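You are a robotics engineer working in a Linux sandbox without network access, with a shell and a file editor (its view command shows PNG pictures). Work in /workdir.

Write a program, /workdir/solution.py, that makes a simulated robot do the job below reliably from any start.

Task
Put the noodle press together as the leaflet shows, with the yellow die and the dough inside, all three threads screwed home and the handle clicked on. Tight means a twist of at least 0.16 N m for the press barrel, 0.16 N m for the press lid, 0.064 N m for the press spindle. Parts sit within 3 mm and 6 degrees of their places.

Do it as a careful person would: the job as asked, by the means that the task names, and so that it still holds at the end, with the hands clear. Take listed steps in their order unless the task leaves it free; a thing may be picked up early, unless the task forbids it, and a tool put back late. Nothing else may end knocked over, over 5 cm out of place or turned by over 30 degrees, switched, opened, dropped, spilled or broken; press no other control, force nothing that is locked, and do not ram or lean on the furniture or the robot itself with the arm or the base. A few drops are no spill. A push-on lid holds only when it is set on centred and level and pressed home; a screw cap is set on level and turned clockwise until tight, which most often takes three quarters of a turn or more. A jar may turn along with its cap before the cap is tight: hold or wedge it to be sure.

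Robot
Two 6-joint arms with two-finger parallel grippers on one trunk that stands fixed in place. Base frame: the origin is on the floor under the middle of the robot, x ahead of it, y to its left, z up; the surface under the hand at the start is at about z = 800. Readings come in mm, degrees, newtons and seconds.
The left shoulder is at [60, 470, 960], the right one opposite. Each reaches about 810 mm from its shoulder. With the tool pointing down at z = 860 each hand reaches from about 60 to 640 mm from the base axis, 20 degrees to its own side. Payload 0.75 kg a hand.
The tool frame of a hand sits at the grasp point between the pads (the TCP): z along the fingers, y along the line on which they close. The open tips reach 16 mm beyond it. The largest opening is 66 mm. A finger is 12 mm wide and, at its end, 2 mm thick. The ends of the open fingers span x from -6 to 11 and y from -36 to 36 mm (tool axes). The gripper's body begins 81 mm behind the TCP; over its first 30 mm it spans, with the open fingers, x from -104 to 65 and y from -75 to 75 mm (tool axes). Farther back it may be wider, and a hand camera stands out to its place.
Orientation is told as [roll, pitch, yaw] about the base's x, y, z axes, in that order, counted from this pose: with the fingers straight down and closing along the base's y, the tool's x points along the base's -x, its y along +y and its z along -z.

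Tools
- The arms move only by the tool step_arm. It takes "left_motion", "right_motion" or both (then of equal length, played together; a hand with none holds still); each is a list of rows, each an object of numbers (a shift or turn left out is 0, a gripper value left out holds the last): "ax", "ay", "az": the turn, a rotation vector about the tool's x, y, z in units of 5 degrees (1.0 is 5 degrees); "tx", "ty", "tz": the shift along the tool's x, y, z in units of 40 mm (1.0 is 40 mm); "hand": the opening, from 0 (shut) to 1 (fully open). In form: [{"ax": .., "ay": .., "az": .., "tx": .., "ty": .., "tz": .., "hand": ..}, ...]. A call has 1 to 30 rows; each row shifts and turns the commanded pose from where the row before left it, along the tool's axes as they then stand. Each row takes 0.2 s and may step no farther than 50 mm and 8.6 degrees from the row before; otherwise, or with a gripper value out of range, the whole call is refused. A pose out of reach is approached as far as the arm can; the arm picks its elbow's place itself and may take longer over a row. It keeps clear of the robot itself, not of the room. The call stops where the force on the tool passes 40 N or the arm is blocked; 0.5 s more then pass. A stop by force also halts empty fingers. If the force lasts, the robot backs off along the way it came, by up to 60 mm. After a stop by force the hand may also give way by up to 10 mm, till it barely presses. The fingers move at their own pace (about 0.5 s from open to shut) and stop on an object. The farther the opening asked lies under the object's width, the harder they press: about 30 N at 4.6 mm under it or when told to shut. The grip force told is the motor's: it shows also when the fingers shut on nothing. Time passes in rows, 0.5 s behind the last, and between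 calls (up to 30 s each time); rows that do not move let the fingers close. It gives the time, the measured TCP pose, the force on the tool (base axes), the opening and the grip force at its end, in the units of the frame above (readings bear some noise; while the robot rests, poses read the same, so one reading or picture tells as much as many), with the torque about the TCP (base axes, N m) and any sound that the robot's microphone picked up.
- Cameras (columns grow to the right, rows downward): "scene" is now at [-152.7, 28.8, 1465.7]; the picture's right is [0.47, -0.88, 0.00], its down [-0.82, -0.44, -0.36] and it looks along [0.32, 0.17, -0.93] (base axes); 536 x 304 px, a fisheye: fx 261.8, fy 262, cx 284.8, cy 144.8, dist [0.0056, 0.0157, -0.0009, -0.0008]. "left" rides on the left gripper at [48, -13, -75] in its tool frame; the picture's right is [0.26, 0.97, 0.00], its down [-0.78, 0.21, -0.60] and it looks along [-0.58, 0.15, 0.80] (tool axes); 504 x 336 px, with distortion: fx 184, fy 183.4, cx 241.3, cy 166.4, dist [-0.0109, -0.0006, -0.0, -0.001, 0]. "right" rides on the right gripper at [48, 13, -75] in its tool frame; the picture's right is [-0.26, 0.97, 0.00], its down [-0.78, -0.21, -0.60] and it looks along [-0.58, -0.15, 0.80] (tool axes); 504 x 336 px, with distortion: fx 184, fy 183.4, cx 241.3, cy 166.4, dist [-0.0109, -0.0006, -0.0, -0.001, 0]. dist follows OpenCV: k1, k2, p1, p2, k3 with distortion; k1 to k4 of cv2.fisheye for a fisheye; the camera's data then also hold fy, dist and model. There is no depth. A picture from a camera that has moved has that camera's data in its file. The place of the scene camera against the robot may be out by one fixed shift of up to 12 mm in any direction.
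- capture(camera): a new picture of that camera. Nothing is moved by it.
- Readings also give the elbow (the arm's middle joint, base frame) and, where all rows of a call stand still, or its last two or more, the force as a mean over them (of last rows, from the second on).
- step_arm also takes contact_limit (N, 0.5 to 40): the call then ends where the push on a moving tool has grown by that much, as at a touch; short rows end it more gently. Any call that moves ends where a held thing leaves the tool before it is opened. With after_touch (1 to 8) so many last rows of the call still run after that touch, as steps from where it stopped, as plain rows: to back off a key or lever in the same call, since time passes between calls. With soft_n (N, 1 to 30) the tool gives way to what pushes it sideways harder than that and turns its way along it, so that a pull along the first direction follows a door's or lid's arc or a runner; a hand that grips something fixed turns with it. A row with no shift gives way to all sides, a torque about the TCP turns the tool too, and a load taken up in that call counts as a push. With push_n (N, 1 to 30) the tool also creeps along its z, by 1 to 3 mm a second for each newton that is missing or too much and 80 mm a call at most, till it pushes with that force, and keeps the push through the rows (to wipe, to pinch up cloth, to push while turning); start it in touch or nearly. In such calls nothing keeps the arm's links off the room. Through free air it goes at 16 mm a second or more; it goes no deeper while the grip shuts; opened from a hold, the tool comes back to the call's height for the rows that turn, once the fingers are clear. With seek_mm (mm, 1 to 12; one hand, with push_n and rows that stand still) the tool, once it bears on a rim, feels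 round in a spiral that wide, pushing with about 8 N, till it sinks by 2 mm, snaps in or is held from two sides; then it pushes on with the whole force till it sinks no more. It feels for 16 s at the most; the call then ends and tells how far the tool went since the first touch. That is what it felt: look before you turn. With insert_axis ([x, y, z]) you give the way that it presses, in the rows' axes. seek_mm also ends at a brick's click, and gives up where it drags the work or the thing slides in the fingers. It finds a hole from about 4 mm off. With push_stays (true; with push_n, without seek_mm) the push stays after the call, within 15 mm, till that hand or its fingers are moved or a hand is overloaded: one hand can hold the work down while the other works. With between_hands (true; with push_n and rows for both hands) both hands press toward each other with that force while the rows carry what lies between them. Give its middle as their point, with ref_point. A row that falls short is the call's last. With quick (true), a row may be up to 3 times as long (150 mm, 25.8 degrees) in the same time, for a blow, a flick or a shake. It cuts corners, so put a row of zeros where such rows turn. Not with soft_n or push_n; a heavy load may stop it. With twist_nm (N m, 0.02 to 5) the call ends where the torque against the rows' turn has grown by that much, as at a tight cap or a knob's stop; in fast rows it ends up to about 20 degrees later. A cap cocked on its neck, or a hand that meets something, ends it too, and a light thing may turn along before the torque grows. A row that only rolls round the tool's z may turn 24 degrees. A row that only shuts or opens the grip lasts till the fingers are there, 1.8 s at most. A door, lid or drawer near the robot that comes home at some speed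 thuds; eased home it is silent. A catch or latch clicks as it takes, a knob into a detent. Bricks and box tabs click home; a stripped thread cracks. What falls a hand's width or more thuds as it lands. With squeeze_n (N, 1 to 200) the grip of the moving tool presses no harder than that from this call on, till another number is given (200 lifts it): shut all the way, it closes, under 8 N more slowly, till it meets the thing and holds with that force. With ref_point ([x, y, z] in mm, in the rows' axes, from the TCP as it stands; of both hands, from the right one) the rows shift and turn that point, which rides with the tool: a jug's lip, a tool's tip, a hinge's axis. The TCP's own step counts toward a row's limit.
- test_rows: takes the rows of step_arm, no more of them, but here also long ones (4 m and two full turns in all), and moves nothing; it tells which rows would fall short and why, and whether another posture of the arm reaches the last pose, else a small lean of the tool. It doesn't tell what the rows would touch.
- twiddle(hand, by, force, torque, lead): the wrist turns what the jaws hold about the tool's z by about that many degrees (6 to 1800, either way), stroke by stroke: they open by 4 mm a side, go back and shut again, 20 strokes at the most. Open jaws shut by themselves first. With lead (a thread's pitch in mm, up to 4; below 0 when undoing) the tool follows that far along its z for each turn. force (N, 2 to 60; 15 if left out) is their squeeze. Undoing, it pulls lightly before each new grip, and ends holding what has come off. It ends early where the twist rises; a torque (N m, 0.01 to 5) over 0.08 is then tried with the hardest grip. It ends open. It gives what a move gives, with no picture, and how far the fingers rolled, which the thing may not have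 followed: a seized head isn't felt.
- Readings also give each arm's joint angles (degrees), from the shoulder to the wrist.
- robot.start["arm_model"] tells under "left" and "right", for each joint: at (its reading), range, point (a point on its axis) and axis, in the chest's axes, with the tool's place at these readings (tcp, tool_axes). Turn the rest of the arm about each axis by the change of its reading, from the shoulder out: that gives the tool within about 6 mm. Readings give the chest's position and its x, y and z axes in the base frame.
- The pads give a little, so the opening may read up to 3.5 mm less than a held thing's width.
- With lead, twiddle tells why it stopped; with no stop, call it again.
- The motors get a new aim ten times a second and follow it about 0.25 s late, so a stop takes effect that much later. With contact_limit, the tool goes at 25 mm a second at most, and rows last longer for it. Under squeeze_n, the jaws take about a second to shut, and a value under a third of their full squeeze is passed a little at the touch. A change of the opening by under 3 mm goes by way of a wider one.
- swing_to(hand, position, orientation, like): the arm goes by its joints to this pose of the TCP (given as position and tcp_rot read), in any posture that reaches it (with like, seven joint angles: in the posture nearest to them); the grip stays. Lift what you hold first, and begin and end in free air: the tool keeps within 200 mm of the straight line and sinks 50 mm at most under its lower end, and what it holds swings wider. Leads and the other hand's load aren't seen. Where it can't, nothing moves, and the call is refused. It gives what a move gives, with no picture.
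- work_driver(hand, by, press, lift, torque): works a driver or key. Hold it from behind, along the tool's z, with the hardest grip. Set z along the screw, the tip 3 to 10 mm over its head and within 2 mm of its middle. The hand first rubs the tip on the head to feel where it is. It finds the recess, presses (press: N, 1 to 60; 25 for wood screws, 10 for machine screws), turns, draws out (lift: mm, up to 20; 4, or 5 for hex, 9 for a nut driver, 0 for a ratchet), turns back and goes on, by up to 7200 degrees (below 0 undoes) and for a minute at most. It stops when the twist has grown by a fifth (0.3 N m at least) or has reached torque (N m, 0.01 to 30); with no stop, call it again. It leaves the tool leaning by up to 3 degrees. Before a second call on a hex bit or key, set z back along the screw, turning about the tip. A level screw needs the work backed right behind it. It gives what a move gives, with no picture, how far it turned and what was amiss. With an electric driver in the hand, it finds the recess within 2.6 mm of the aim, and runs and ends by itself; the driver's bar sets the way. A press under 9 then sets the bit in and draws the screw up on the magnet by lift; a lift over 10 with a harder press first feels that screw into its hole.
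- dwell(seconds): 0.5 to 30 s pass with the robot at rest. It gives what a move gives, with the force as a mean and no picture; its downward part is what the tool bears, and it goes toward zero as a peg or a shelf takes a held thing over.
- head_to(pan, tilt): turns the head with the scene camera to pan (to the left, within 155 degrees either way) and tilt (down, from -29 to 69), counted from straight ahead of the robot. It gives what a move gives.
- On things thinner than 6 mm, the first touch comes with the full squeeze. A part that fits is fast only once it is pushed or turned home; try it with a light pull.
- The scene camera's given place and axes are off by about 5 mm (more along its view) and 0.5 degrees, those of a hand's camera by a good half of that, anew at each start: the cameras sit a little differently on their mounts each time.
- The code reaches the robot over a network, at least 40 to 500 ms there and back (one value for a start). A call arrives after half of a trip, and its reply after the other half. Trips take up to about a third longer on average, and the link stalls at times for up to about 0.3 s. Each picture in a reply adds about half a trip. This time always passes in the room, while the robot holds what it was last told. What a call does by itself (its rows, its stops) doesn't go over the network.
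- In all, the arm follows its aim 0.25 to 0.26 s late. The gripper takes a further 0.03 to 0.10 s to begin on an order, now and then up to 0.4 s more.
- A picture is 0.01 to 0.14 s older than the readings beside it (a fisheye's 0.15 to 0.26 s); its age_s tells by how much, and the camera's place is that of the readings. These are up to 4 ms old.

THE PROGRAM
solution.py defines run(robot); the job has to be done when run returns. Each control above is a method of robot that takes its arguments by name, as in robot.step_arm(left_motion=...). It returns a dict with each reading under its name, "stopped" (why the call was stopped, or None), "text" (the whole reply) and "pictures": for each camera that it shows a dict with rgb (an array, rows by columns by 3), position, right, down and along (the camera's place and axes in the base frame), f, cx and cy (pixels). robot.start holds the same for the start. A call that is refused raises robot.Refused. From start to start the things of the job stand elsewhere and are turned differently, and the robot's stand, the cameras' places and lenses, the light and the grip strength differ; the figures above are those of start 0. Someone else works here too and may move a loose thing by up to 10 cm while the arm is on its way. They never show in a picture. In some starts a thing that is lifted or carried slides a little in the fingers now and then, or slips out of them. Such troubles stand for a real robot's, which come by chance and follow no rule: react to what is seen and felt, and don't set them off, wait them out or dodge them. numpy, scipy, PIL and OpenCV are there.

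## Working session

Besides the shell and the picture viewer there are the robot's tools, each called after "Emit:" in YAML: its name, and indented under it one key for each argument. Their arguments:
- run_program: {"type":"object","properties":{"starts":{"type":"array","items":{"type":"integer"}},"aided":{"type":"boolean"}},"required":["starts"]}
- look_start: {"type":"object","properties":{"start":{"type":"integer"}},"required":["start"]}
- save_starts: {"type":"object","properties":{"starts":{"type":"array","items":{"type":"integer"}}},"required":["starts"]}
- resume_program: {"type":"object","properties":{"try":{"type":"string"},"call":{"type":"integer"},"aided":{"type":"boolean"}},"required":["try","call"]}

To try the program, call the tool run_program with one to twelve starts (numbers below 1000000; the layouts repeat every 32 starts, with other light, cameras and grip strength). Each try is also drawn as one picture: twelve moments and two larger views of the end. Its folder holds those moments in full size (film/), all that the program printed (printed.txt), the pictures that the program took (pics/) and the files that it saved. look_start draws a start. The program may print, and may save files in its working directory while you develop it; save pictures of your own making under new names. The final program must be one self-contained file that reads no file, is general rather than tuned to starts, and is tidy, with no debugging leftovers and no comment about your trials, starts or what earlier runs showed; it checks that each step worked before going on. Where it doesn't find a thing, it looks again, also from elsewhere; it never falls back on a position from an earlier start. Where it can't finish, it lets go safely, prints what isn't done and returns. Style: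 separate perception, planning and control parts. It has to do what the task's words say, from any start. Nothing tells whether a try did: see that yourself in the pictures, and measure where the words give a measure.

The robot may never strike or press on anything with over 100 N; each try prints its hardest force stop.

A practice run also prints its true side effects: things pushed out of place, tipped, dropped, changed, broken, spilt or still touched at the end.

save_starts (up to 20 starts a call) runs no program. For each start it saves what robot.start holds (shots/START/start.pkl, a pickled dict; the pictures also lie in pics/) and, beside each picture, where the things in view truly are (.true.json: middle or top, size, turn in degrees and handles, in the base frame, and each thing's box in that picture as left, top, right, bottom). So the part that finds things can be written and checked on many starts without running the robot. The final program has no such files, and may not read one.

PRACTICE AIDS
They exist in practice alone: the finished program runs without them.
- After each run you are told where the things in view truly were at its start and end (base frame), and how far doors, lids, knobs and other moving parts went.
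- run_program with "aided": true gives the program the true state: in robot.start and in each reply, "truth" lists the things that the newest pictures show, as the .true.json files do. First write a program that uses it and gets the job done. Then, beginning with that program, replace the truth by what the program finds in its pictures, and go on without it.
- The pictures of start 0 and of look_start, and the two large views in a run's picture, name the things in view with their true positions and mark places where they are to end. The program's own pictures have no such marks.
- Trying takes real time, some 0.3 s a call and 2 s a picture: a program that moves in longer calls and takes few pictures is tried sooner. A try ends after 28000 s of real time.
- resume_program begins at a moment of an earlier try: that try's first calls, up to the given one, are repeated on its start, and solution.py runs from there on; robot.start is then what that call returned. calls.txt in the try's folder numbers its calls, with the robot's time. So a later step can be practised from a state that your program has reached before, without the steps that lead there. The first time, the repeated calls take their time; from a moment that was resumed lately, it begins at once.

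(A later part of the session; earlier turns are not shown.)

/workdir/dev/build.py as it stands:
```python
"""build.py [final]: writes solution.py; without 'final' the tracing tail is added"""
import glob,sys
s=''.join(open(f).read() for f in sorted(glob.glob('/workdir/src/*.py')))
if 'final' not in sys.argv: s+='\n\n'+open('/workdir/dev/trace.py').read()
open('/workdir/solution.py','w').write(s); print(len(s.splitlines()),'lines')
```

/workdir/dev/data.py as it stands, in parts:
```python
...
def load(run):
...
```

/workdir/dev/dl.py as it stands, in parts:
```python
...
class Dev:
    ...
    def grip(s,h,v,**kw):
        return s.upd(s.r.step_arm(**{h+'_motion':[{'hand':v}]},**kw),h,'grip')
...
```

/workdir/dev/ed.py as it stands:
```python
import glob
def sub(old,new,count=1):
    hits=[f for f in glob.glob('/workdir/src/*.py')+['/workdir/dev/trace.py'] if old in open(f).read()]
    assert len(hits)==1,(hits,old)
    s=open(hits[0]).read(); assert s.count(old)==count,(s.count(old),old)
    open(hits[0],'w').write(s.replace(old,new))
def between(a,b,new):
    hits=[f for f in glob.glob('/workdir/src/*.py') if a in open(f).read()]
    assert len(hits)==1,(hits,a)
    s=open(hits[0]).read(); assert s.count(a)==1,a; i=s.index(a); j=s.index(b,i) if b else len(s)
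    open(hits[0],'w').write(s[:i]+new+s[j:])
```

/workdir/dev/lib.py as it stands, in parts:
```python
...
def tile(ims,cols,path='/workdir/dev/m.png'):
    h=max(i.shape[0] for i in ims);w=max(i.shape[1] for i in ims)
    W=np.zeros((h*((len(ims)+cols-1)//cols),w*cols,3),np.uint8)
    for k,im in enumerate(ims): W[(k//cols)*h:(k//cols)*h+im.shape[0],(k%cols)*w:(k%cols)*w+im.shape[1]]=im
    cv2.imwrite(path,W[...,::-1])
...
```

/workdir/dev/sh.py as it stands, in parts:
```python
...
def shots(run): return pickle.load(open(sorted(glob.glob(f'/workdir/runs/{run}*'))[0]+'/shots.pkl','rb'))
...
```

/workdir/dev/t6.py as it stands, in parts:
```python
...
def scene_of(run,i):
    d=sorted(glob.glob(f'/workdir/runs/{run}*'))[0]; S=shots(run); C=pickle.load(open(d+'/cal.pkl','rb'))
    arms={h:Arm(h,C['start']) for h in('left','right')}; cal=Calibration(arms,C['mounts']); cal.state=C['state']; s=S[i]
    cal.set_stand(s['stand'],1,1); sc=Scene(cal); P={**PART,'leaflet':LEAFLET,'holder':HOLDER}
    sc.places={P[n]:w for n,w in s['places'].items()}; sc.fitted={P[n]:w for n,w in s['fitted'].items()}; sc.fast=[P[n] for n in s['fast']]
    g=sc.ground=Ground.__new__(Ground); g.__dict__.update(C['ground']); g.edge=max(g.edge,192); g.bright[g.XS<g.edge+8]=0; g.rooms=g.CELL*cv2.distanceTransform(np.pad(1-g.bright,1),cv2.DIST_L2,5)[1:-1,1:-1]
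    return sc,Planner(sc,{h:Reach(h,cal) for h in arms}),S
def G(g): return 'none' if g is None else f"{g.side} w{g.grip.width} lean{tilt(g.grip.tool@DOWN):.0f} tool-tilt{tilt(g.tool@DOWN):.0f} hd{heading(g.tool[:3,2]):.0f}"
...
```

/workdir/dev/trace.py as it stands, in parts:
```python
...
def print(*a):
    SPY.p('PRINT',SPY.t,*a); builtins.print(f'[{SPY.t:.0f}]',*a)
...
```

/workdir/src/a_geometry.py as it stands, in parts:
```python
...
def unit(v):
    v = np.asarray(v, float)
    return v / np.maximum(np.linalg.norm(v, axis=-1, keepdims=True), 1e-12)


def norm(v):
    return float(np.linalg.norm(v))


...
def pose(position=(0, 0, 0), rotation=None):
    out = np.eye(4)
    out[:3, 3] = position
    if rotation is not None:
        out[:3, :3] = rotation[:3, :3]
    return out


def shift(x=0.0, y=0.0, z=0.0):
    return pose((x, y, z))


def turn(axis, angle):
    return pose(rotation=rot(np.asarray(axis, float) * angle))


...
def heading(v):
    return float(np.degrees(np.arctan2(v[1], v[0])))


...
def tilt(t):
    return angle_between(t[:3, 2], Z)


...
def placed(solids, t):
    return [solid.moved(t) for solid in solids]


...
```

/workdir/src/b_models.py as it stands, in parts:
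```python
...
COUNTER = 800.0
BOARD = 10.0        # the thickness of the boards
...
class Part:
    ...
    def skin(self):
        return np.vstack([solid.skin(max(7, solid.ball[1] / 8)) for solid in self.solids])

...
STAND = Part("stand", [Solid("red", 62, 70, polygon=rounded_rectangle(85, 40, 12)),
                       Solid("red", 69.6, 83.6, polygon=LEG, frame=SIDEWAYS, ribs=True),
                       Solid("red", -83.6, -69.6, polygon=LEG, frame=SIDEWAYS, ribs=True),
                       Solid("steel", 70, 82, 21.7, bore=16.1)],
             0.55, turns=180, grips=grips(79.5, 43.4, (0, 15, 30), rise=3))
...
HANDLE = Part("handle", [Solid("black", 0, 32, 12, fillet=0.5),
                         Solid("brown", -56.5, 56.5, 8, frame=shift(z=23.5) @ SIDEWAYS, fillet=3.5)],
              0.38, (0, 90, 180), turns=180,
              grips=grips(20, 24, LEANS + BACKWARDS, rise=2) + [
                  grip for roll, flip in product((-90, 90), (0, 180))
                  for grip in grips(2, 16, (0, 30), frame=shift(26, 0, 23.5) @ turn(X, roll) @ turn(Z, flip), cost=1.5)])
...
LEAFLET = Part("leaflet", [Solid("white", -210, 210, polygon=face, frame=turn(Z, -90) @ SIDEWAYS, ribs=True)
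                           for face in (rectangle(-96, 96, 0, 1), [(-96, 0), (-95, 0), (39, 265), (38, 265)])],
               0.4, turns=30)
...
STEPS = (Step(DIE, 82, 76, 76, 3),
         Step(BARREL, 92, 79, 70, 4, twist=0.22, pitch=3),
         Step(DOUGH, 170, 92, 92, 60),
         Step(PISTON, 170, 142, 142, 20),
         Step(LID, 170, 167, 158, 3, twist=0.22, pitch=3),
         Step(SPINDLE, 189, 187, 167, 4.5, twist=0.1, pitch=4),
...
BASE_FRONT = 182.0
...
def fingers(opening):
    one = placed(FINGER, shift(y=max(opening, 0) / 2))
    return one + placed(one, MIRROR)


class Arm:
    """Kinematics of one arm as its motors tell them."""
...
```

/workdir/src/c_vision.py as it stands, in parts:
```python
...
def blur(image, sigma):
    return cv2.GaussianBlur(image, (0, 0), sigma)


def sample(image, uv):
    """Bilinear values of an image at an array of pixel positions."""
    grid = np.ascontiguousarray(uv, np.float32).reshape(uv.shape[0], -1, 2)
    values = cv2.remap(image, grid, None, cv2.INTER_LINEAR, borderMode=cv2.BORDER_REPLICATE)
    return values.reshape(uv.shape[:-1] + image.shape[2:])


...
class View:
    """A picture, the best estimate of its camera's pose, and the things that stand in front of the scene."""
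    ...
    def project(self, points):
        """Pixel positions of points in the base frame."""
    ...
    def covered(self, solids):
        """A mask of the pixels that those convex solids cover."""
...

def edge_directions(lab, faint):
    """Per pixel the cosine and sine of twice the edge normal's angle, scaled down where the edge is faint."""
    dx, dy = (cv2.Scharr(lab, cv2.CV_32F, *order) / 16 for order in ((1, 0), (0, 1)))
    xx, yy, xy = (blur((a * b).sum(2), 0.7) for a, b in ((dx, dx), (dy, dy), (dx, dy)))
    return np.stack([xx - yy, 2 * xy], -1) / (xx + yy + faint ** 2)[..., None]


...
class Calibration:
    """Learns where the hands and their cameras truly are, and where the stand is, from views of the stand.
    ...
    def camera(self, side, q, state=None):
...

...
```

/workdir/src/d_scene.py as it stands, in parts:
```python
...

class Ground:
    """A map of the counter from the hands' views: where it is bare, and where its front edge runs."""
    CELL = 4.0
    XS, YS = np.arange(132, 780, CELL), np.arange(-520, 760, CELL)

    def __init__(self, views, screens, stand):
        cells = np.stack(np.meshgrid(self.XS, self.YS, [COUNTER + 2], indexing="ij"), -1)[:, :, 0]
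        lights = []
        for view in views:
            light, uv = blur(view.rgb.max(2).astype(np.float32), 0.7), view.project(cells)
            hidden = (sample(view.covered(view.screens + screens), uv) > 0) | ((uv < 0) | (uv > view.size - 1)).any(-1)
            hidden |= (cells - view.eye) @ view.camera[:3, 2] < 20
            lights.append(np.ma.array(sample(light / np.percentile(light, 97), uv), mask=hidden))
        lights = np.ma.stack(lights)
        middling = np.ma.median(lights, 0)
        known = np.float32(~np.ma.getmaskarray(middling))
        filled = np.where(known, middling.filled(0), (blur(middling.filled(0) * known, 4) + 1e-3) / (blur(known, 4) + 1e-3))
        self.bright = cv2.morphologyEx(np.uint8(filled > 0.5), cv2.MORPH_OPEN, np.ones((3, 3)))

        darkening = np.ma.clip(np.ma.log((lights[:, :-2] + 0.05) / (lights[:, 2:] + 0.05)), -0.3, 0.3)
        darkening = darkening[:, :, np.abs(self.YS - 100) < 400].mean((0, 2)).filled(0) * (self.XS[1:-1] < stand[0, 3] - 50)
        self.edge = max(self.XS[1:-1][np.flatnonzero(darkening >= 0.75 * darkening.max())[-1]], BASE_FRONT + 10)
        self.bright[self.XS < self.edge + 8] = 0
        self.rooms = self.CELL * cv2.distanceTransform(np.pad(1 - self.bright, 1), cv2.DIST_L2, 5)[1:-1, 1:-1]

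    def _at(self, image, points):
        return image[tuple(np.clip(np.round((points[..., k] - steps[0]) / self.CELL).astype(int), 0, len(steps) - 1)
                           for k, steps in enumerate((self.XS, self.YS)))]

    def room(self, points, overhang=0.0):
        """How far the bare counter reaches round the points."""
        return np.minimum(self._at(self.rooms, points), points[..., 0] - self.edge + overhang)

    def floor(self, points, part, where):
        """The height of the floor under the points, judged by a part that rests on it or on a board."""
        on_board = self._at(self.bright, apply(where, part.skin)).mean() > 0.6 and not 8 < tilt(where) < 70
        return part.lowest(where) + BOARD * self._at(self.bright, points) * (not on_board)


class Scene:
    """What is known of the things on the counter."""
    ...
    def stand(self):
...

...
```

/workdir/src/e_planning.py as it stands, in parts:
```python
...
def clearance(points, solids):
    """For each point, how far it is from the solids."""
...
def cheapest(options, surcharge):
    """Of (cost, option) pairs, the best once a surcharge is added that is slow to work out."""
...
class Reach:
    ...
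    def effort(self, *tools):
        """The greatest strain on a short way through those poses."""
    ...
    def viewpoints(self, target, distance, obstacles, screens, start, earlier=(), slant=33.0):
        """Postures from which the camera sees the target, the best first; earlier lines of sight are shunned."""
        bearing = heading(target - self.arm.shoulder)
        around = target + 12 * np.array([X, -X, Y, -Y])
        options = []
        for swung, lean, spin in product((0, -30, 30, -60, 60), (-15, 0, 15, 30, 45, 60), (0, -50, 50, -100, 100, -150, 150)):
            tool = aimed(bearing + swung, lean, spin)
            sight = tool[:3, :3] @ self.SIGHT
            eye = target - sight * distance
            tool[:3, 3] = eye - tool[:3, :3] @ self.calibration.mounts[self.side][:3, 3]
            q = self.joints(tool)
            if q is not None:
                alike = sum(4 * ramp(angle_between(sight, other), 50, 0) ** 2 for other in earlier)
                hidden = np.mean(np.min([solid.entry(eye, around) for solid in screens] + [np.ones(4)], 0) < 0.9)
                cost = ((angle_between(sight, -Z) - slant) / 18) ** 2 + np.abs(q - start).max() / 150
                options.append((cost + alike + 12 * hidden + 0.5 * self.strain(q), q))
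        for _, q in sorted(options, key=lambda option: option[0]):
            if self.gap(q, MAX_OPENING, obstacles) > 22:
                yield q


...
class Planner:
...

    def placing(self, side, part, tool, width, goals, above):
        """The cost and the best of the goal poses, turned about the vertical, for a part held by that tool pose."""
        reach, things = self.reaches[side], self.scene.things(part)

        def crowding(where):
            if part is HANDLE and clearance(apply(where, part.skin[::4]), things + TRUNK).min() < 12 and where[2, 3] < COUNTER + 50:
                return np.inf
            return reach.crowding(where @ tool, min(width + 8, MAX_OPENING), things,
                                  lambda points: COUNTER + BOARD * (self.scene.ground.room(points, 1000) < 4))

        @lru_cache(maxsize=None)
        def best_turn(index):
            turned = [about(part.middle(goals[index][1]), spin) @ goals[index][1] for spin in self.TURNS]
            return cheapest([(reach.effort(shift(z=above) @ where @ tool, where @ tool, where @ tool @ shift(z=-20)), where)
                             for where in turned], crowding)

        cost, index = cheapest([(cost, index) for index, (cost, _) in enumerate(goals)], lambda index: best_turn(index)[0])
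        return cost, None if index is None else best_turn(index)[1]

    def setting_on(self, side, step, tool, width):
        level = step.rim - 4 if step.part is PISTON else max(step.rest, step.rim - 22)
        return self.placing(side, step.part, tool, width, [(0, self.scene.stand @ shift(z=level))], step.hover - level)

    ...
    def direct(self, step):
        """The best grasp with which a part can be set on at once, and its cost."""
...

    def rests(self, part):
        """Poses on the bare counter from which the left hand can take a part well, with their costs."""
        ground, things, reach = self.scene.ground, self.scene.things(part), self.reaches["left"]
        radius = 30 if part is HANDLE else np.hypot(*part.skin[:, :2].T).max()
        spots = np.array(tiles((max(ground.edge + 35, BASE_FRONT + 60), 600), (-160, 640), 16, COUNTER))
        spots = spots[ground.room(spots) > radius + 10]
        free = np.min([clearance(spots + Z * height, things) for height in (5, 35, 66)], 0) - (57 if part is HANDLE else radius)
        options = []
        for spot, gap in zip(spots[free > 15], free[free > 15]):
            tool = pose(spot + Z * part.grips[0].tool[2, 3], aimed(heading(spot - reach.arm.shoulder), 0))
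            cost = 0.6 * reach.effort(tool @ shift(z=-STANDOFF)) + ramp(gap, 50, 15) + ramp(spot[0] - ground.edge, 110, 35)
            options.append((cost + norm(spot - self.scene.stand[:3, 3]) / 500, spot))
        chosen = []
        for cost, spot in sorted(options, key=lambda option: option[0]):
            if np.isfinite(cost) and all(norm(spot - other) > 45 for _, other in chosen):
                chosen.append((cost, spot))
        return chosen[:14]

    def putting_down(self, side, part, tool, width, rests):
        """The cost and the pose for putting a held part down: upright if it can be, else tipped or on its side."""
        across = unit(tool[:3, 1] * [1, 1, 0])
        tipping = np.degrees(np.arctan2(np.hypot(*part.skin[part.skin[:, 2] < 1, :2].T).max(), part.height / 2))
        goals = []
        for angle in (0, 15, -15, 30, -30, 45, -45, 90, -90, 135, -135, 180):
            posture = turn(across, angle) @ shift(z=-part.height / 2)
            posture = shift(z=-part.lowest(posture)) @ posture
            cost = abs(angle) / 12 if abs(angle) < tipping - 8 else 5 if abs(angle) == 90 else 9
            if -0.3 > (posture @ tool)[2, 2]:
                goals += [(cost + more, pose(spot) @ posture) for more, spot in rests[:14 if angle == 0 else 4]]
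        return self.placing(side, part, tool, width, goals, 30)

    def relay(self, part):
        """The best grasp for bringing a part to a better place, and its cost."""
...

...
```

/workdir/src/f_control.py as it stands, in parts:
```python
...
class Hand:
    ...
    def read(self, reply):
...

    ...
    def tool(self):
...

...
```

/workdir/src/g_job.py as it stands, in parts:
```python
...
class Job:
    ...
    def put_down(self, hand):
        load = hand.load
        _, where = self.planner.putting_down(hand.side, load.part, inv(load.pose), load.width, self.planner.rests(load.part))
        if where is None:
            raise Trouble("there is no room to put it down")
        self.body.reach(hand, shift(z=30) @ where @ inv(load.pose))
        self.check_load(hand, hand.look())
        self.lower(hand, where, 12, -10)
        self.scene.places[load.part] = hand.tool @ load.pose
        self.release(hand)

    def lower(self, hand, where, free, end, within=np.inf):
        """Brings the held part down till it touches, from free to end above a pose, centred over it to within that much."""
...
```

View /workdir/dev/m.png

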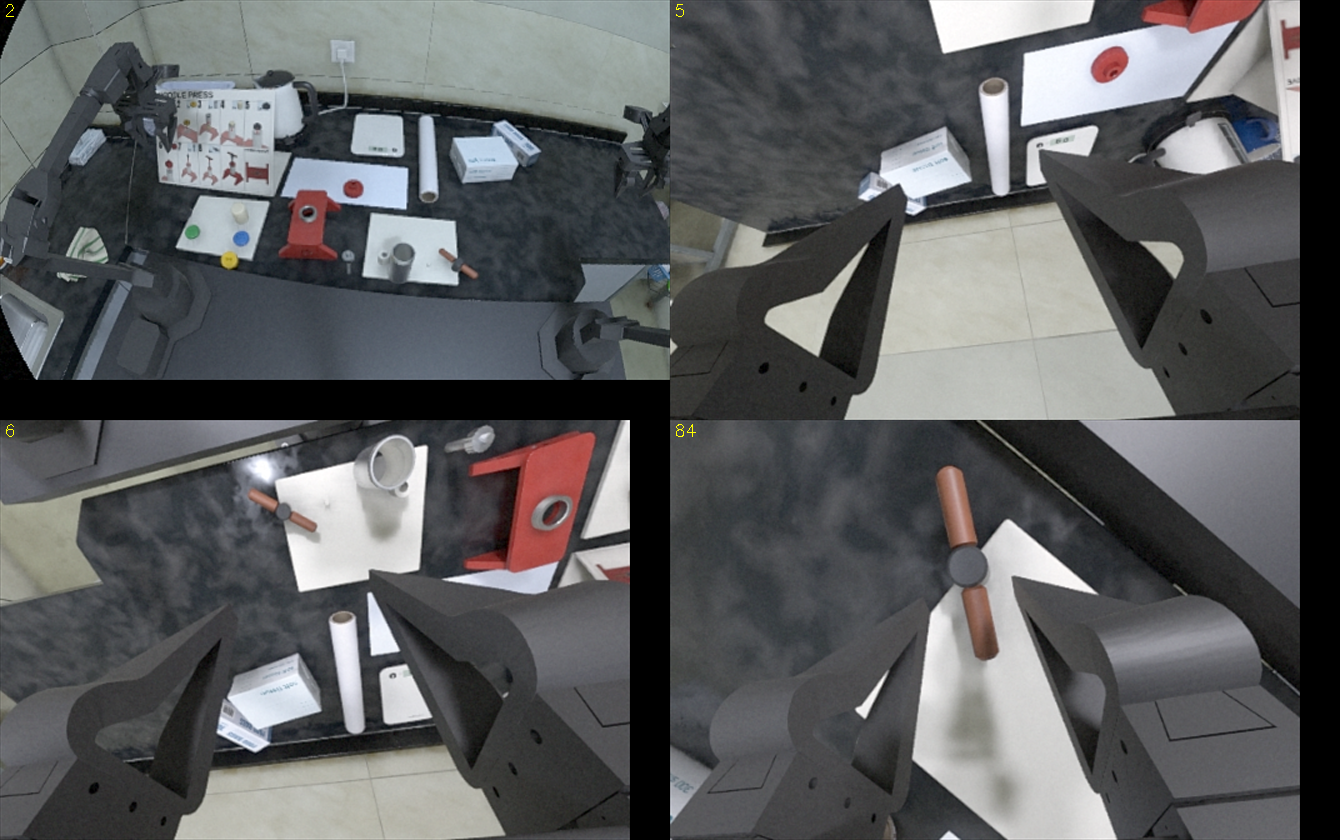

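```bash
cd /workdir/dev && export OMP_NUM_THREADS=1 && cat > t8.py <<'E'
from t6 import *
def survey_views(run):
    d=sorted(glob.glob(f'/workdir/runs/{run}*'))[0]; S=shots(run); C=pickle.load(open(d+'/cal.pkl','rb'))
    arms={h:Arm(h,C['start']) for h in('left','right')}; cal=Calibration(arms,C['mounts']); cal.state=C['state']
    k=next(i for i,s in enumerate(S) if 'die' in s.get('places',{}))
    vs=[]
    for s in S[:k]:
        if 'q' in s:
            vs.append(View(s['pic'],cal.camera(s['cam'],s['q']),placed(fingers(s['opening']),cal.tool(s['cam'],s['q']))))
    return vs,k
if __name__=='__main__':
  ims=[]
  for run in sys.argv[1:]:
    vs,k=survey_views(run); sc,pl,S=scene_of(run,k)
    scr=placed(STAND.solids,sc.stand)+placed(LEAFLET.solids,sc.places[LEAFLET])
    G_=Ground; cells=np.stack(np.meshgrid(G_.XS,G_.YS,[COUNTER+BOARD/2],indexing='ij'),-1)[:,:,0]
    L=[]
    for v in vs:
        uv=v.project(cells); hid=(sample(cv2.dilate(v.covered(v.screens+scr),np.ones((7,7))),uv)>0)|((uv<0)|(uv>v.size-1)).any(-1)|((cells-v.eye)@v.camera[:3,2]<20)
        lab=blur(v.lab,0.7); e=np.sqrt(sum((cv2.Scharr(lab,cv2.CV_32F,*o)/16)**2 for o in((1,0),(0,1))).sum(2))
        e=cv2.dilate(sample(e,uv),np.ones((3,3)))
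        L.append(np.ma.array(e,mask=hid))
    m=np.ma.median(np.ma.stack(L),0).filled(99)
    im=cv2.applyColorMap(np.uint8(np.clip(m/10,0,1)*255),cv2.COLORMAP_JET)[::-1,::-1,::-1]
    ims.append(cv2.resize(im,None,fx=2,fy=2,interpolation=0))
  tile(ims,2)
E
python3 t8.py 023_start13 023_start12 023_start14 023_start17 022_start3 022_start6 2>&1 | tail -5
```

```text
(no output)
```

View /workdir/dev/m.png

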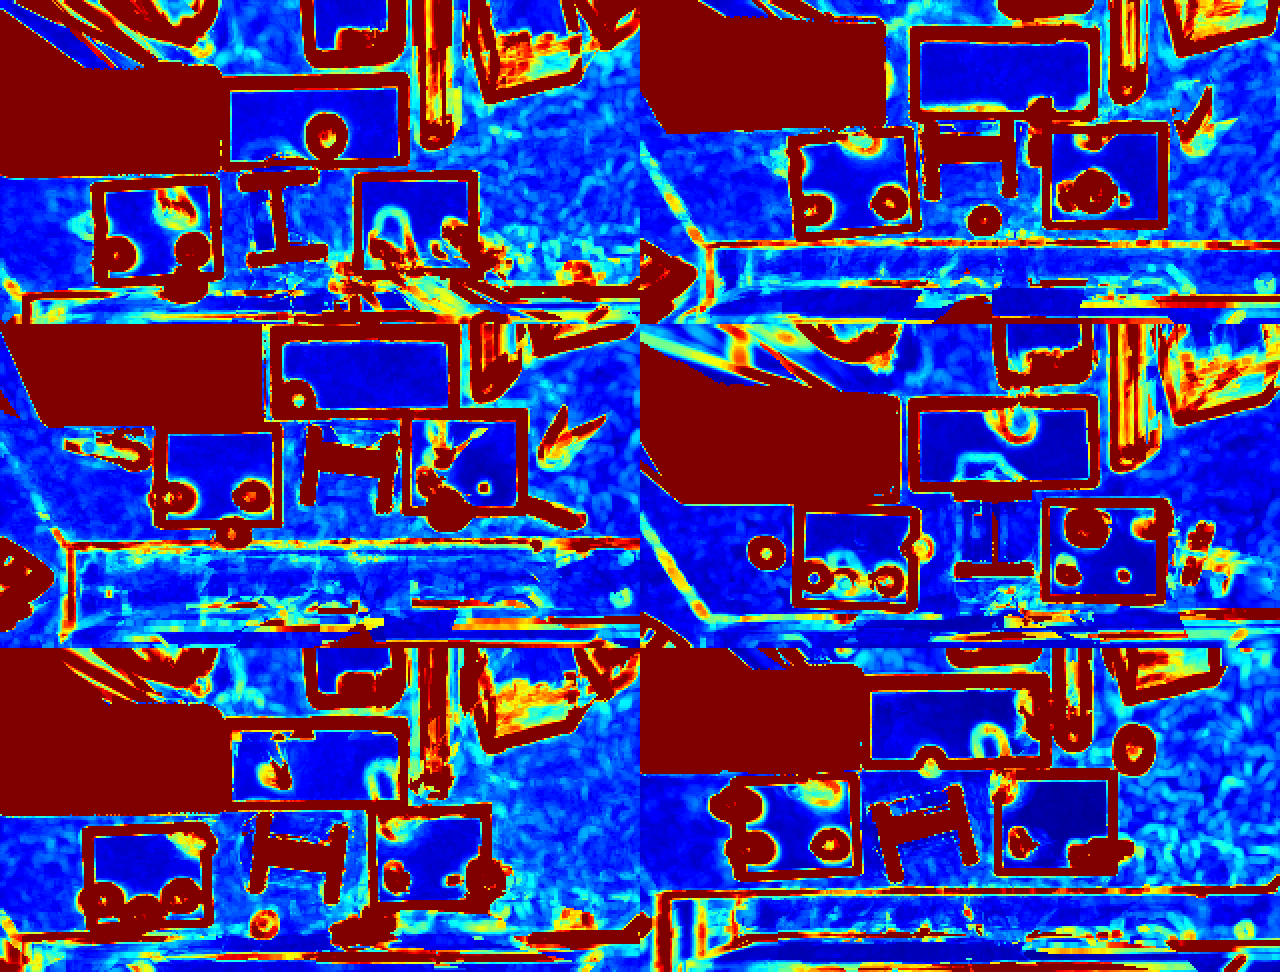

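```bash
cd /workdir/dev && export OMP_NUM_THREADS=1 && python3 - <<'E'
from ed import *
between('class Ground:','    def _at(self','''class Ground:
    """A map of the counter from the hands' views: where it is bare or plain, and where its front edge runs."""
    CELL = 4.0
    XS, YS = np.arange(132, 780, CELL), np.arange(-520, 760, CELL)

    def __init__(self, views, screens, stand):
        self.cells = np.stack(np.meshgrid(self.XS, self.YS, [COUNTER + 3], indexing="ij"), -1)[:, :, 0]
        lights, edges = [], []
        for view in views:
            light, uv = blur(view.rgb.max(2).astype(np.float32), 0.7), view.project(self.cells)
            hidden = (sample(view.covered(view.screens + screens), uv) > 0) | ((uv < 0) | (uv > view.size - 1)).any(-1)
            hidden |= (self.cells - view.eye) @ view.camera[:3, 2] < 20
            lights.append(np.ma.array(sample(light / np.percentile(light, 97), uv), mask=hidden))
            steep = np.linalg.norm(np.dstack(gradients(blur(view.lab, 0.7))), axis=2)
            edges.append(np.ma.array(cv2.dilate(sample(steep, uv), np.ones((3, 3))), mask=hidden))
        lights = np.ma.stack(lights)
        middling = np.ma.median(lights, 0)
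        known = np.float32(~np.ma.getmaskarray(middling))
        filled = np.where(known, middling.filled(0), (blur(middling.filled(0) * known, 4) + 1e-3) / (blur(known, 4) + 1e-3))
        self.bright = cv2.morphologyEx(np.uint8(filled > 0.5), cv2.MORPH_OPEN, np.ones((3, 3)))

        darkening = np.ma.clip(np.ma.log((lights[:, :-2] + 0.05) / (lights[:, 2:] + 0.05)), -0.3, 0.3)
        darkening = darkening[:, :, np.abs(self.YS - 100) < 400].mean((0, 2)).filled(0) * (self.XS[1:-1] < stand[0, 3] - 50)
        self.edge = max(self.XS[1:-1][np.flatnonzero(darkening >= 0.75 * darkening.max())[-1]], BASE_FRONT + 10)
        self.bright[self.XS < self.edge + 8] = 0
        self.rooms = self._extents(self.bright == 0)
        self.plains = self._extents(np.ma.median(np.ma.stack(edges), 0).filled(np.inf) < 5)

    def _extents(self, mask):
        """For each cell, how far the mask reaches round it."""
        return self.CELL * cv2.distanceTransform(np.pad(np.uint8(mask), 1), cv2.DIST_L2, 5)[1:-1, 1:-1]

    def level_spots(self, radius):
        """Places on the counter or on a board that are plain that far round."""
        ahead = self.cells[..., 0]
        spots = np.dstack([self.cells[..., :2], COUNTER + BOARD * self.bright])
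        wanted = (self.plains > radius) & (ahead > max(self.edge + 35, BASE_FRONT + 60)) & (ahead < self.edge + 360)
        return spots[::3, ::3][wanted[::3, ::3]]

''')
sub('''def edge_directions(lab, faint):
    """Per pixel the cosine and sine of twice the edge normal's angle, scaled down where the edge is faint."""
    dx, dy = (cv2.Scharr(lab, cv2.CV_32F, *order) / 16 for order in ((1, 0), (0, 1)))
''','''def gradients(image):
    return [cv2.Scharr(image, cv2.CV_32F, *order) / 16 for order in ((1, 0), (0, 1))]


def edge_directions(lab, faint):
    """Per pixel the cosine and sine of twice the edge normal's angle, scaled down where the edge is faint."""
    dx, dy = gradients(lab)
''')
between('    def rests(self, part):','        options = []\n        for spot, gap','''    def rests(self, part):
        """Level spots from which the left hand can take a part well, with their costs."""
        ground, things, reach = self.scene.ground, self.scene.things(part), self.reaches["left"]
        radius = 25 if part is HANDLE else np.hypot(*part.skin[:, :2].T).max()
        spots = ground.level_spots(radius + 4)
        spots = spots[np.linalg.norm((spots - reach.arm.shoulder)[:, :2], axis=1) < 600]
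        free = np.min([clearance(spots + Z * height, things) for height in (5, 35, 66)], 0) - radius
''')
sub('''        return chosen[:14]
''','''        return chosen
''')
sub('''        across = unit(tool[:3, 1] * [1, 1, 0])
''','''        across = unit(tool[:3, 1] * [1, 1, 0])
        rests = [(cost, spot) for cost, spot in rests if norm(spot - self.reaches[side].arm.shoulder) < 760]
''')
sub('''    def placing(self, side, part, tool, width, goals, above):
        """The cost and the best of the goal poses, turned about the vertical, for a part held by that tool pose."""
''','''    def placing(self, side, part, tool, width, goals, above, askew=0.0):
        """The cost and the best of the goal poses for a part held by that tool pose.

        A goal may be turned about the vertical; askew is what that costs, unless it is by half a turn.
        """
''')
sub('''            return cheapest([(reach.effort(shift(z=above) @ where @ tool, where @ tool, where @ tool @ shift(z=-20)), where)
                             for where in turned], crowding)
''','''            return cheapest([(reach.effort(shift(z=above) @ where @ tool, where @ tool, where @ tool @ shift(z=-20))
                              + askew * bool(k % 12), where) for k, where in enumerate(turned)], crowding)
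''')
sub('''[(0, self.scene.stand @ shift(z=level))], step.hover - level)''','''[(0, self.scene.stand @ shift(z=level))], step.hover - level,
                            askew=3.0 * (step.part is HANDLE))''')
sub('self.lower(hand, where, 12, -10)','self.lower(hand, where, 12, -18)')
E
python3 - <<'E'
s=open('/workdir/dev/t6.py').read()
s=s.replace("    return sc,Planner","""    if not hasattr(g,'plains'):
        k=next(i for i,s in enumerate(S) if 'die' in s.get('places',{}))
        vs=[View(s['pic'],cal.camera(s['cam'],s['q']),placed(fingers(s['opening']),cal.tool(s['cam'],s['q']))) for s in S[:k] if 'q' in s]
        sc.ground=Ground(vs,placed(STAND.solids,S[k]['stand'])+placed(LEAFLET.solids,S[k]['places']['leaflet']),S[k]['stand'])
    return sc,Planner""")
open('/workdir/dev/t6.py','w').write(s)
E
cat > t7.py <<'E'
from t6 import *
sc,pl,S=scene_of('023_start13',84)
t=time.process_time(); r=pl.rests(HANDLE); print(len(r),[(round(c,1),s.astype(int).tolist()) for c,s in r],time.process_time()-t)
t=time.process_time(); c,g=pl.direct(STEPS[-1]); print(c,G(g),time.process_time()-t)
t=time.process_time(); c,g=pl.relay(HANDLE); print(c,G(g),time.process_time()-t)
c,w=pl.putting_down(g.side,HANDLE,g.grip.tool,24,pl.rests(HANDLE)); print(c,w[:3,3],tilt(w),heading(w[:3,0])); sc.places[HANDLE]=w; c,g=pl.direct(STEPS[-1]); print(c,G(g))
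E
python3 t7.py
```

```text
21 [(np.float64(0.2), [360, 80, 800]), (np.float64(0.3), [504, 212, 810]), (np.float64(0.4), [540, 248, 810]), (np.float64(0.5), [348, -4, 810]), (np.float64(0.5), [312, 452, 810]), (np.float64(0.6), [540, 176, 810]), (np.float64(0.6), [348, 488, 810]), (np.float64(0.7), [492, 260, 810]), (np.float64(0.8), [312, 284, 800]), (np.float64(0.8), [336, 608, 800]), (np.float64(0.9), [336, 656, 800]), (np.float64(0.9), [408, 80, 800]), (np.float64(1.0), [336, 704, 800]), (np.float64(1.0), [288, 620, 800]), (np.float64(1.1), [360, 284, 800]), (np.float64(1.1), [312, 80, 800]), (np.float64(1.1), [288, 668, 800]), (np.float64(1.2), [288, 716, 800]), (np.float64(1.8), [384, 620, 800]), (np.float64(1.9), [384, 668, 800]), (np.float64(2.0), [384, 716, 800])] 0.2478655919999999
inf none 0.11771815399999985
1.1068983831058015 right w24 lean0 tool-tilt0 hd156 1.3502604839999996
0.48560593270433405 [348.  -4. 810.] 0.0 59.99999999999999
0.1810057904975018 left w24 lean0 tool-tilt0 hd0
```

```bash
cd /workdir && python3 dev/build.py
```

```text
2285 lines
```

Emit:
run_program:
  starts: [13,3,17,14,12,6]
  aided: true

```text
start 13: the program ran to its end; ended at 916 s after 373 calls; force stops 0; side effects: none; picture: runs/024_start13/film.png
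truly, at the start (base frame, mm): noodle press stand middle [343.0, 189.0, 841.0], turned 6.0 degrees; yellow noodle die middle [213.0, 371.0, 813.0], turned 96.0 degrees; dough log middle [345.0, 385.0, 835.0], turned 81.0 degrees; press piston middle [330.0, 569.0, 817.0], turned -12.0 degrees; press barrel middle [243.0, -44.0, 860.0], turned 65.0 degrees; press lid middle [501.0, 100.0, 816.0], turned 18.0 degrees; press spindle middle [239.0, 74.0, 846.0], turned -150.0 degrees; press handle middle [273.0, -184.0, 826.0], turned 52.0 degrees; blue noodle die middle [277.0, 360.0, 818.0], turned -87.0 degrees; carton flap middle [702.0, -490.0, 824.0], turned to 0.0 degrees (shut 0.0, open 170.0); white draining board middle [319.0, 437.0, 805.0], turned -87.0 degrees; full tissue pack middle [661.0, -296.0, 836.0]; green noodle die middle [270.0, 510.0, 818.0], turned -87.0 degrees; noodle press leaflet middle [540.0, 535.0, 933.0], turned -90.0 degrees; food bag carton middle [780.0, -439.0, 826.0], turned -147.0 degrees
truly, at the end (base frame, mm): noodle press stand middle [341.0, 193.0, 841.0], turned 7.0 degrees; press barrel middle [341.0, 193.0, 920.0], turned 76.0 degrees; press lid middle [341.0, 193.0, 974.0], turned 12.0 degrees; press spindle middle [341.0, 193.0, 1013.0], turned -127.0 degrees; press handle middle [341.0, 193.0, 1061.0], turned -172.0 degrees; green noodle die middle [270.0, 510.0, 818.0], turned -87.0 degrees; blue noodle die middle [277.0, 360.0, 818.0], turned -87.0 degrees; white draining board middle [319.0, 437.0, 805.0], turned -87.0 degrees; noodle press leaflet middle [540.0, 535.0, 933.0], turned -90.0 degrees
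truly, parts that move: carton flap turns from 0 (shut) to 170 (open) degrees: 0 at the start, 0 to 0 on the way, 0 at the end; kettle switch turns from 0 (shut) to 14 (open) degrees: 0 at the start, 0 to 0 on the way, 0 at the end; kitchen scale tare button slides from 0 (shut) to 2 (open) mm: -0 at the start, -0 to -0 on the way, -0 at the end; kettle lid turns from 0 (shut) to 82 (open) degrees: -0 at the start, -0 to -0 on the way, -0 at the end; left wide cupboard door turns from 0 (shut) to 108 (open) degrees: 0 at the start, 0 to 0 on the way, 0 at the end
[313] dough: it slipped out of the fingers
[916] The press is put together.

start 3: the program ran to its end; ended at 1046 s after 338 calls; force stops 0; side effects: none; picture: runs/024_start3/film.png
truly, at the start (base frame, mm): noodle press stand middle [343.0, 161.0, 841.0], turned -99.0 degrees; yellow noodle die middle [233.0, 456.0, 818.0], turned 126.0 degrees; dough log middle [372.0, 347.0, 835.0], turned -60.0 degrees; press piston middle [216.0, 225.0, 812.0], turned -168.0 degrees; press barrel middle [406.0, -36.0, 860.0], turned -33.0 degrees; press lid middle [297.0, -210.0, 825.0], turned 40.0 degrees; press spindle middle [498.0, 187.0, 846.0], turned -5.0 degrees; press handle middle [215.0, 37.0, 816.0], turned 104.0 degrees; blue noodle die middle [266.0, 382.0, 818.0], turned -88.0 degrees; white draining board middle [308.0, 459.0, 805.0], turned -88.0 degrees; green noodle die middle [260.0, 532.0, 818.0], turned -88.0 degrees; noodle press leaflet middle [540.0, 535.0, 933.0], turned -90.0 degrees; carton flap middle [702.0, -490.0, 824.0], turned to 0.0 degrees (shut 0.0, open 170.0); full tissue pack middle [661.0, -296.0, 836.0]; large folded baking paper sheet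 middle [532.0, 125.0, 800.0], its own corners [[453.0, -55.0, 800.0], [453.0, -55.0, 800.0], [452.0, 305.0, 800.0], [452.0, 305.0, 800.0]], 52% lying open; kettle lid middle [751.0, 385.0, 1015.0], turned to -0.0 degrees (shut 0.0, open 82.0)
truly, at the end (base frame, mm): noodle press stand middle [351.0, 131.0, 841.0], turned -105.0 degrees; press barrel middle [351.0, 131.0, 920.0], turned -42.0 degrees; press lid middle [351.0, 131.0, 974.0], turned 69.0 degrees; press spindle middle [351.0, 131.0, 1013.0], turned -44.0 degrees; press handle middle [351.0, 131.0, 1061.0], turned -104.0 degrees; green noodle die middle [260.0, 532.0, 818.0], turned -88.0 degrees; blue noodle die middle [266.0, 382.0, 818.0], turned -88.0 degrees; white draining board middle [308.0, 459.0, 805.0], turned -88.0 degrees; noodle press leaflet middle [540.0, 535.0, 933.0], turned -90.0 degrees
truly, parts that move: carton flap turns from 0 (shut) to 170 (open) degrees: 0 at the start, 0 to 0 on the way, 0 at the end; kettle lid turns from 0 (shut) to 82 (open) degrees: -0 at the start, -0 to -0 on the way, -0 at the end; kitchen scale tare button slides from 0 (shut) to 2 (open) mm: -0 at the start, -0 to -0 on the way, -0 at the end; kettle switch turns from 0 (shut) to 14 (open) degrees: 0 at the start, 0 to 0 on the way, 0 at the end
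[1045] The press is put together.

start 17: the program ran to its end; ended at 1131 s after 347 calls; force stops 0; side effects: none; picture: runs/024_start17/film.png
truly, at the start (base frame, mm): noodle press stand middle [358.0, 49.0, 841.0], turned 0.0 degrees; yellow noodle die middle [321.0, 498.0, 808.0], turned -138.0 degrees; dough log middle [259.0, 327.0, 835.0], turned 126.0 degrees; press piston middle [325.0, 191.0, 818.0], turned 61.0 degrees; press barrel middle [570.0, -7.0, 850.0], turned 25.0 degrees; press lid middle [361.0, -132.0, 825.0], turned -65.0 degrees; press spindle middle [350.0, -260.0, 856.0], turned -98.0 degrees; press handle middle [307.0, -349.0, 816.0], turned -19.0 degrees; white draining board middle [317.0, -170.0, 820.0], turned -91.0 degrees; blue noodle die middle [261.0, 250.0, 818.0], turned -93.0 degrees; white draining board middle [310.0, 323.0, 805.0], turned -93.0 degrees; green noodle die middle [269.0, 400.0, 818.0], turned -93.0 degrees; large folded baking paper sheet middle [532.0, 25.0, 800.0], its own corners [[453.0, -155.0, 800.0], [453.0, -155.0, 800.0], [452.0, 205.0, 800.0], [452.0, 205.0, 800.0]], 52% lying open; noodle press leaflet middle [526.0, 454.0, 933.0], turned -91.0 degrees; kettle switch middle [653.0, 233.0, 838.0], turned to 0.0 degrees (shut 0.0, open 14.0); kitchen scale tare button middle [677.0, -109.0, 819.0], slid to -0.0 (shut 0.0, open 2.0)
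truly, at the end (base frame, mm): noodle press stand middle [283.0, 54.0, 841.0], turned 3.0 degrees; press barrel middle [283.0, 54.0, 920.0], turned -26.0 degrees; press lid middle [283.0, 54.0, 974.0], turned -59.0 degrees; press spindle middle [283.0, 54.0, 1013.0], turned -50.0 degrees; press handle middle [283.0, 54.0, 1061.0], turned -180.0 degrees; green noodle die middle [269.0, 400.0, 818.0], turned -93.0 degrees; noodle press leaflet middle [526.0, 454.0, 933.0], turned -91.0 degrees; white draining board middle [310.0, 323.0, 805.0], turned -93.0 degrees; blue noodle die middle [261.0, 250.0, 818.0], turned -93.0 degrees; white draining board middle [317.0, -170.0, 820.0], turned -91.0 degrees
truly, parts that move: kettle switch turns from 0 (shut) to 14 (open) degrees: 0 at the start, 0 to 0 on the way, 0 at the end; kitchen scale tare button slides from 0 (shut) to 2 (open) mm: -0 at the start, -0 to -0 on the way, -0 at the end; kettle lid turns from 0 (shut) to 82 (open) degrees: -0 at the start, -0 to -0 on the way, -0 at the end
[705] lid: it is not yet tight
[1131] The press is put together.

start 14: the program ran to its end; ended at 861 s after 305 calls; force stops 0; side effects: none; picture: runs/024_start14/film.png
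truly, at the start (base frame, mm): noodle press stand middle [486.0, 59.0, 841.0], turned -96.0 degrees; yellow noodle die middle [364.0, 283.0, 810.0], turned 178.0 degrees; dough log middle [518.0, 487.0, 825.0], turned -19.0 degrees; press piston middle [624.0, 157.0, 812.0], turned -129.0 degrees; press barrel middle [515.0, -351.0, 850.0], turned 129.0 degrees; press lid middle [396.0, -133.0, 824.0], turned 111.0 degrees; press spindle middle [496.0, -129.0, 856.0], turned 47.0 degrees; press handle middle [389.0, -336.0, 816.0], turned 71.0 degrees; blue noodle die middle [430.0, 240.0, 818.0], turned -90.0 degrees; white draining board middle [497.0, -170.0, 820.0], turned -91.0 degrees; white draining board middle [475.0, 315.0, 805.0], turned -90.0 degrees; green noodle die middle [430.0, 390.0, 818.0], turned -90.0 degrees
truly, at the end (base frame, mm): noodle press stand middle [408.0, 111.0, 841.0], turned -96.0 degrees; press barrel middle [408.0, 111.0, 920.0], turned -84.0 degrees; press lid middle [408.0, 111.0, 974.0], turned 99.0 degrees; press spindle middle [469.0, 276.0, 821.0], turned 166.0 degrees; press handle middle [389.0, -336.0, 816.0], turned 71.0 degrees; green noodle die middle [430.0, 390.0, 818.0], turned -90.0 degrees; white draining board middle [475.0, 315.0, 805.0], turned -90.0 degrees; blue noodle die middle [427.0, 238.0, 818.0], turned -94.0 degrees; dish cloth middle [249.0, 775.0, 811.0], its own corners [[196.0, 809.0, 801.0], [181.0, 741.0, 803.0], [276.0, 664.0, 803.0], [355.0, 872.0, 801.0]], 51% lying open
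truly, parts that move: kettle switch turns from 0 (shut) to 14 (open) degrees: 0 at the start, 0 to 0 on the way, 0 at the end; kettle lid turns from 0 (shut) to 82 (open) degrees: -0 at the start, -0 to -0 on the way, -0 at the end; left wide cupboard door turns from 0 (shut) to 108 (open) degrees: 0 at the start, 0 to 0 on the way, 0 at the end; top drawer slides from 0 (shut) to 595 (open) mm: 0 at the start, 0 to 0 on the way, 0 at the end; carton flap turns from 0 (shut) to 170 (open) degrees: 0 at the start, 0 to 0 on the way, 0 at the end; kitchen scale tare button slides from 0 (shut) to 2 (open) mm: -0 at the start, -0 to -0 on the way, -0 at the end; second drawer slides from 0 (shut) to 595 (open) mm: 0 at the start, 0 to 0 on the way, 0 at the end; front dust tab turns from 0 (shut) to 150 (open) degrees: -0 at the start, -0 to -0 on the way, -0 at the end
[111] die: the fingers met something on the way to it
[814] spindle: the press is not where it was
[819] spindle: the press is not where it was
[823] spindle: the press is not where it was
[828] spindle: the press is not where it was
[832] spindle: the press is not where it was
[836] spindle: the press is not where it was
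[860] Not done: spindle, handle

start 12: the program ran to its end; ended at 375 s after 203 calls; force stops 0; side effects: none; picture: runs/024_start12/film.png
truly, at the start (base frame, mm): noodle press stand middle [463.0, 94.0, 841.0], turned 92.0 degrees; yellow noodle die middle [340.0, 63.0, 808.0], turned 94.0 degrees; dough log middle [494.0, 294.0, 835.0], turned -70.0 degrees; press piston middle [451.0, 452.0, 819.0], turned -83.0 degrees; press barrel middle [499.0, -358.0, 850.0], turned 160.0 degrees; press lid middle [389.0, -153.0, 825.0], turned 1.0 degrees; press spindle middle [487.0, -154.0, 856.0], turned -170.0 degrees; press handle middle [500.0, -40.0, 816.0], turned 173.0 degrees; blue noodle die middle [373.0, 243.0, 818.0], turned -85.0 degrees; white draining board middle [425.0, -175.0, 820.0], turned -90.0 degrees; white draining board middle [411.0, 322.0, 805.0], turned -85.0 degrees; green noodle die middle [360.0, 393.0, 818.0], turned -85.0 degrees; large folded baking paper sheet middle [632.0, 25.0, 800.0], its own corners [[553.0, -155.0, 800.0], [553.0, -155.0, 800.0], [552.0, 205.0, 800.0], [552.0, 205.0, 800.0]], 52% lying open
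truly, at the end (base frame, mm): noodle press stand middle [463.0, 94.0, 841.0], turned 92.0 degrees; yellow noodle die middle [463.0, 95.0, 884.0], turned -144.0 degrees; dough log middle [494.0, 294.0, 835.0], turned -70.0 degrees; press piston middle [451.0, 452.0, 819.0], turned -83.0 degrees; press barrel middle [355.0, 123.0, 850.0], turned -159.0 degrees; press lid middle [389.0, -153.0, 825.0], turned 1.0 degrees; press spindle middle [487.0, -154.0, 856.0], turned -170.0 degrees; press handle middle [500.0, -40.0, 816.0], turned 173.0 degrees; green noodle die middle [360.0, 393.0, 818.0], turned -85.0 degrees; white draining board middle [411.0, 322.0, 805.0], turned -85.0 degrees; blue noodle die middle [373.0, 243.0, 818.0], turned -85.0 degrees; noodle press leaflet middle [632.0, 486.0, 933.0], turned -90.0 degrees
truly, parts that move: kettle switch turns from 0 (shut) to 14 (open) degrees: 0 at the start, 0 to 0 on the way, 0 at the end; kettle lid turns from 0 (shut) to 82 (open) degrees: -0 at the start, -0 to -0 on the way, -0 at the end; right wide cupboard door turns from 0 (shut) to 108 (open) degrees: 0 at the start, 0 to 0 on the way, 0 at the end; top drawer slides from 0 (shut) to 595 (open) mm: 0 at the start, 0 to 0 on the way, 0 at the end; carton flap turns from 0 (shut) to 170 (open) degrees: 0 at the start, 0 to 0 on the way, 0 at the end; second drawer slides from 0 (shut) to 595 (open) mm: 0 at the start, 0 to 0 on the way, 0 at the end; kitchen scale tare button slides from 0 (shut) to 2 (open) mm: -0 at the start, -0 to -0 on the way, -0 at the end
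[183] barrel: the arm was stopped on its way
[250] barrel: the arm was stopped on its way
[340] barrel: the arm was stopped on its way
[345] barrel: the press is not where it was
[349] barrel: the press is not where it was
[353] barrel: the press is not where it was
[375] Not done: barrel, dough, piston, lid, spindle, handle

start 6: the program ran to its end; ended at 1010 s after 315 calls; force stops 1, the hardest at 40 N; side effects: none; picture: runs/024_start6/film.png
truly, at the start (base frame, mm): noodle press stand middle [407.0, 185.0, 841.0], turned -77.0 degrees; yellow noodle die middle [462.0, 538.0, 818.0], turned 148.0 degrees; dough log middle [488.0, 376.0, 835.0], turned 27.0 degrees; press piston middle [545.0, 173.0, 812.0], turned -88.0 degrees; press barrel middle [494.0, 28.0, 860.0], turned -176.0 degrees; press lid middle [567.0, -233.0, 815.0], turned -117.0 degrees; press spindle middle [609.0, -41.0, 846.0], turned -93.0 degrees; press handle middle [352.0, -164.0, 826.0], turned -73.0 degrees; white draining board middle [425.0, -75.0, 820.0], turned -90.0 degrees; blue noodle die middle [383.0, 362.0, 818.0], turned -88.0 degrees; white draining board middle [425.0, 439.0, 805.0], turned -88.0 degrees; green noodle die middle [377.0, 512.0, 818.0], turned -88.0 degrees
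truly, at the end (base frame, mm): noodle press stand middle [406.0, 185.0, 841.0], turned -77.0 degrees; press barrel middle [406.0, 185.0, 920.0], turned 148.0 degrees; press lid middle [406.0, 185.0, 974.0], turned -108.0 degrees; press spindle middle [406.0, 185.0, 1013.0], turned -107.0 degrees; press handle middle [406.0, 185.0, 1061.0], turned -77.0 degrees; green noodle die middle [377.0, 512.0, 818.0], turned -88.0 degrees; blue noodle die middle [383.0, 362.0, 818.0], turned -88.0 degrees; white draining board middle [425.0, 439.0, 805.0], turned -88.0 degrees; noodle press leaflet middle [640.0, 535.0, 933.0], turned -90.0 degrees
truly, parts that move: kitchen scale tare button slides from 0 (shut) to 2 (open) mm: -0 at the start, -0 to -0 on the way, -0 at the end; kettle switch turns from 0 (shut) to 14 (open) degrees: 0 at the start, 0 to 0 on the way, 0 at the end; kettle lid turns from 0 (shut) to 82 (open) degrees: -0 at the start, -0 to -0 on the way, -0 at the end; left wide cupboard door turns from 0 (shut) to 108 (open) degrees: 0 at the start, 0 to 0 on the way, 0 at the end; top drawer slides from 0 (shut) to 595 (open) mm: 0 at the start, 0 to 0 on the way, 0 at the end; carton flap turns from 0 (shut) to 170 (open) degrees: 0 at the start, 0 to 0 on the way, 0 at the end; second drawer slides from 0 (shut) to 595 (open) mm: 0 at the start, 0 to 0 on the way, 0 at the end; front dust tab turns from 0 (shut) to 150 (open) degrees: -0 at the start, -0 to -0 on the way, -0 at the end
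[679] spindle: the arm was stopped on its way
[1010] The press is put together.
```

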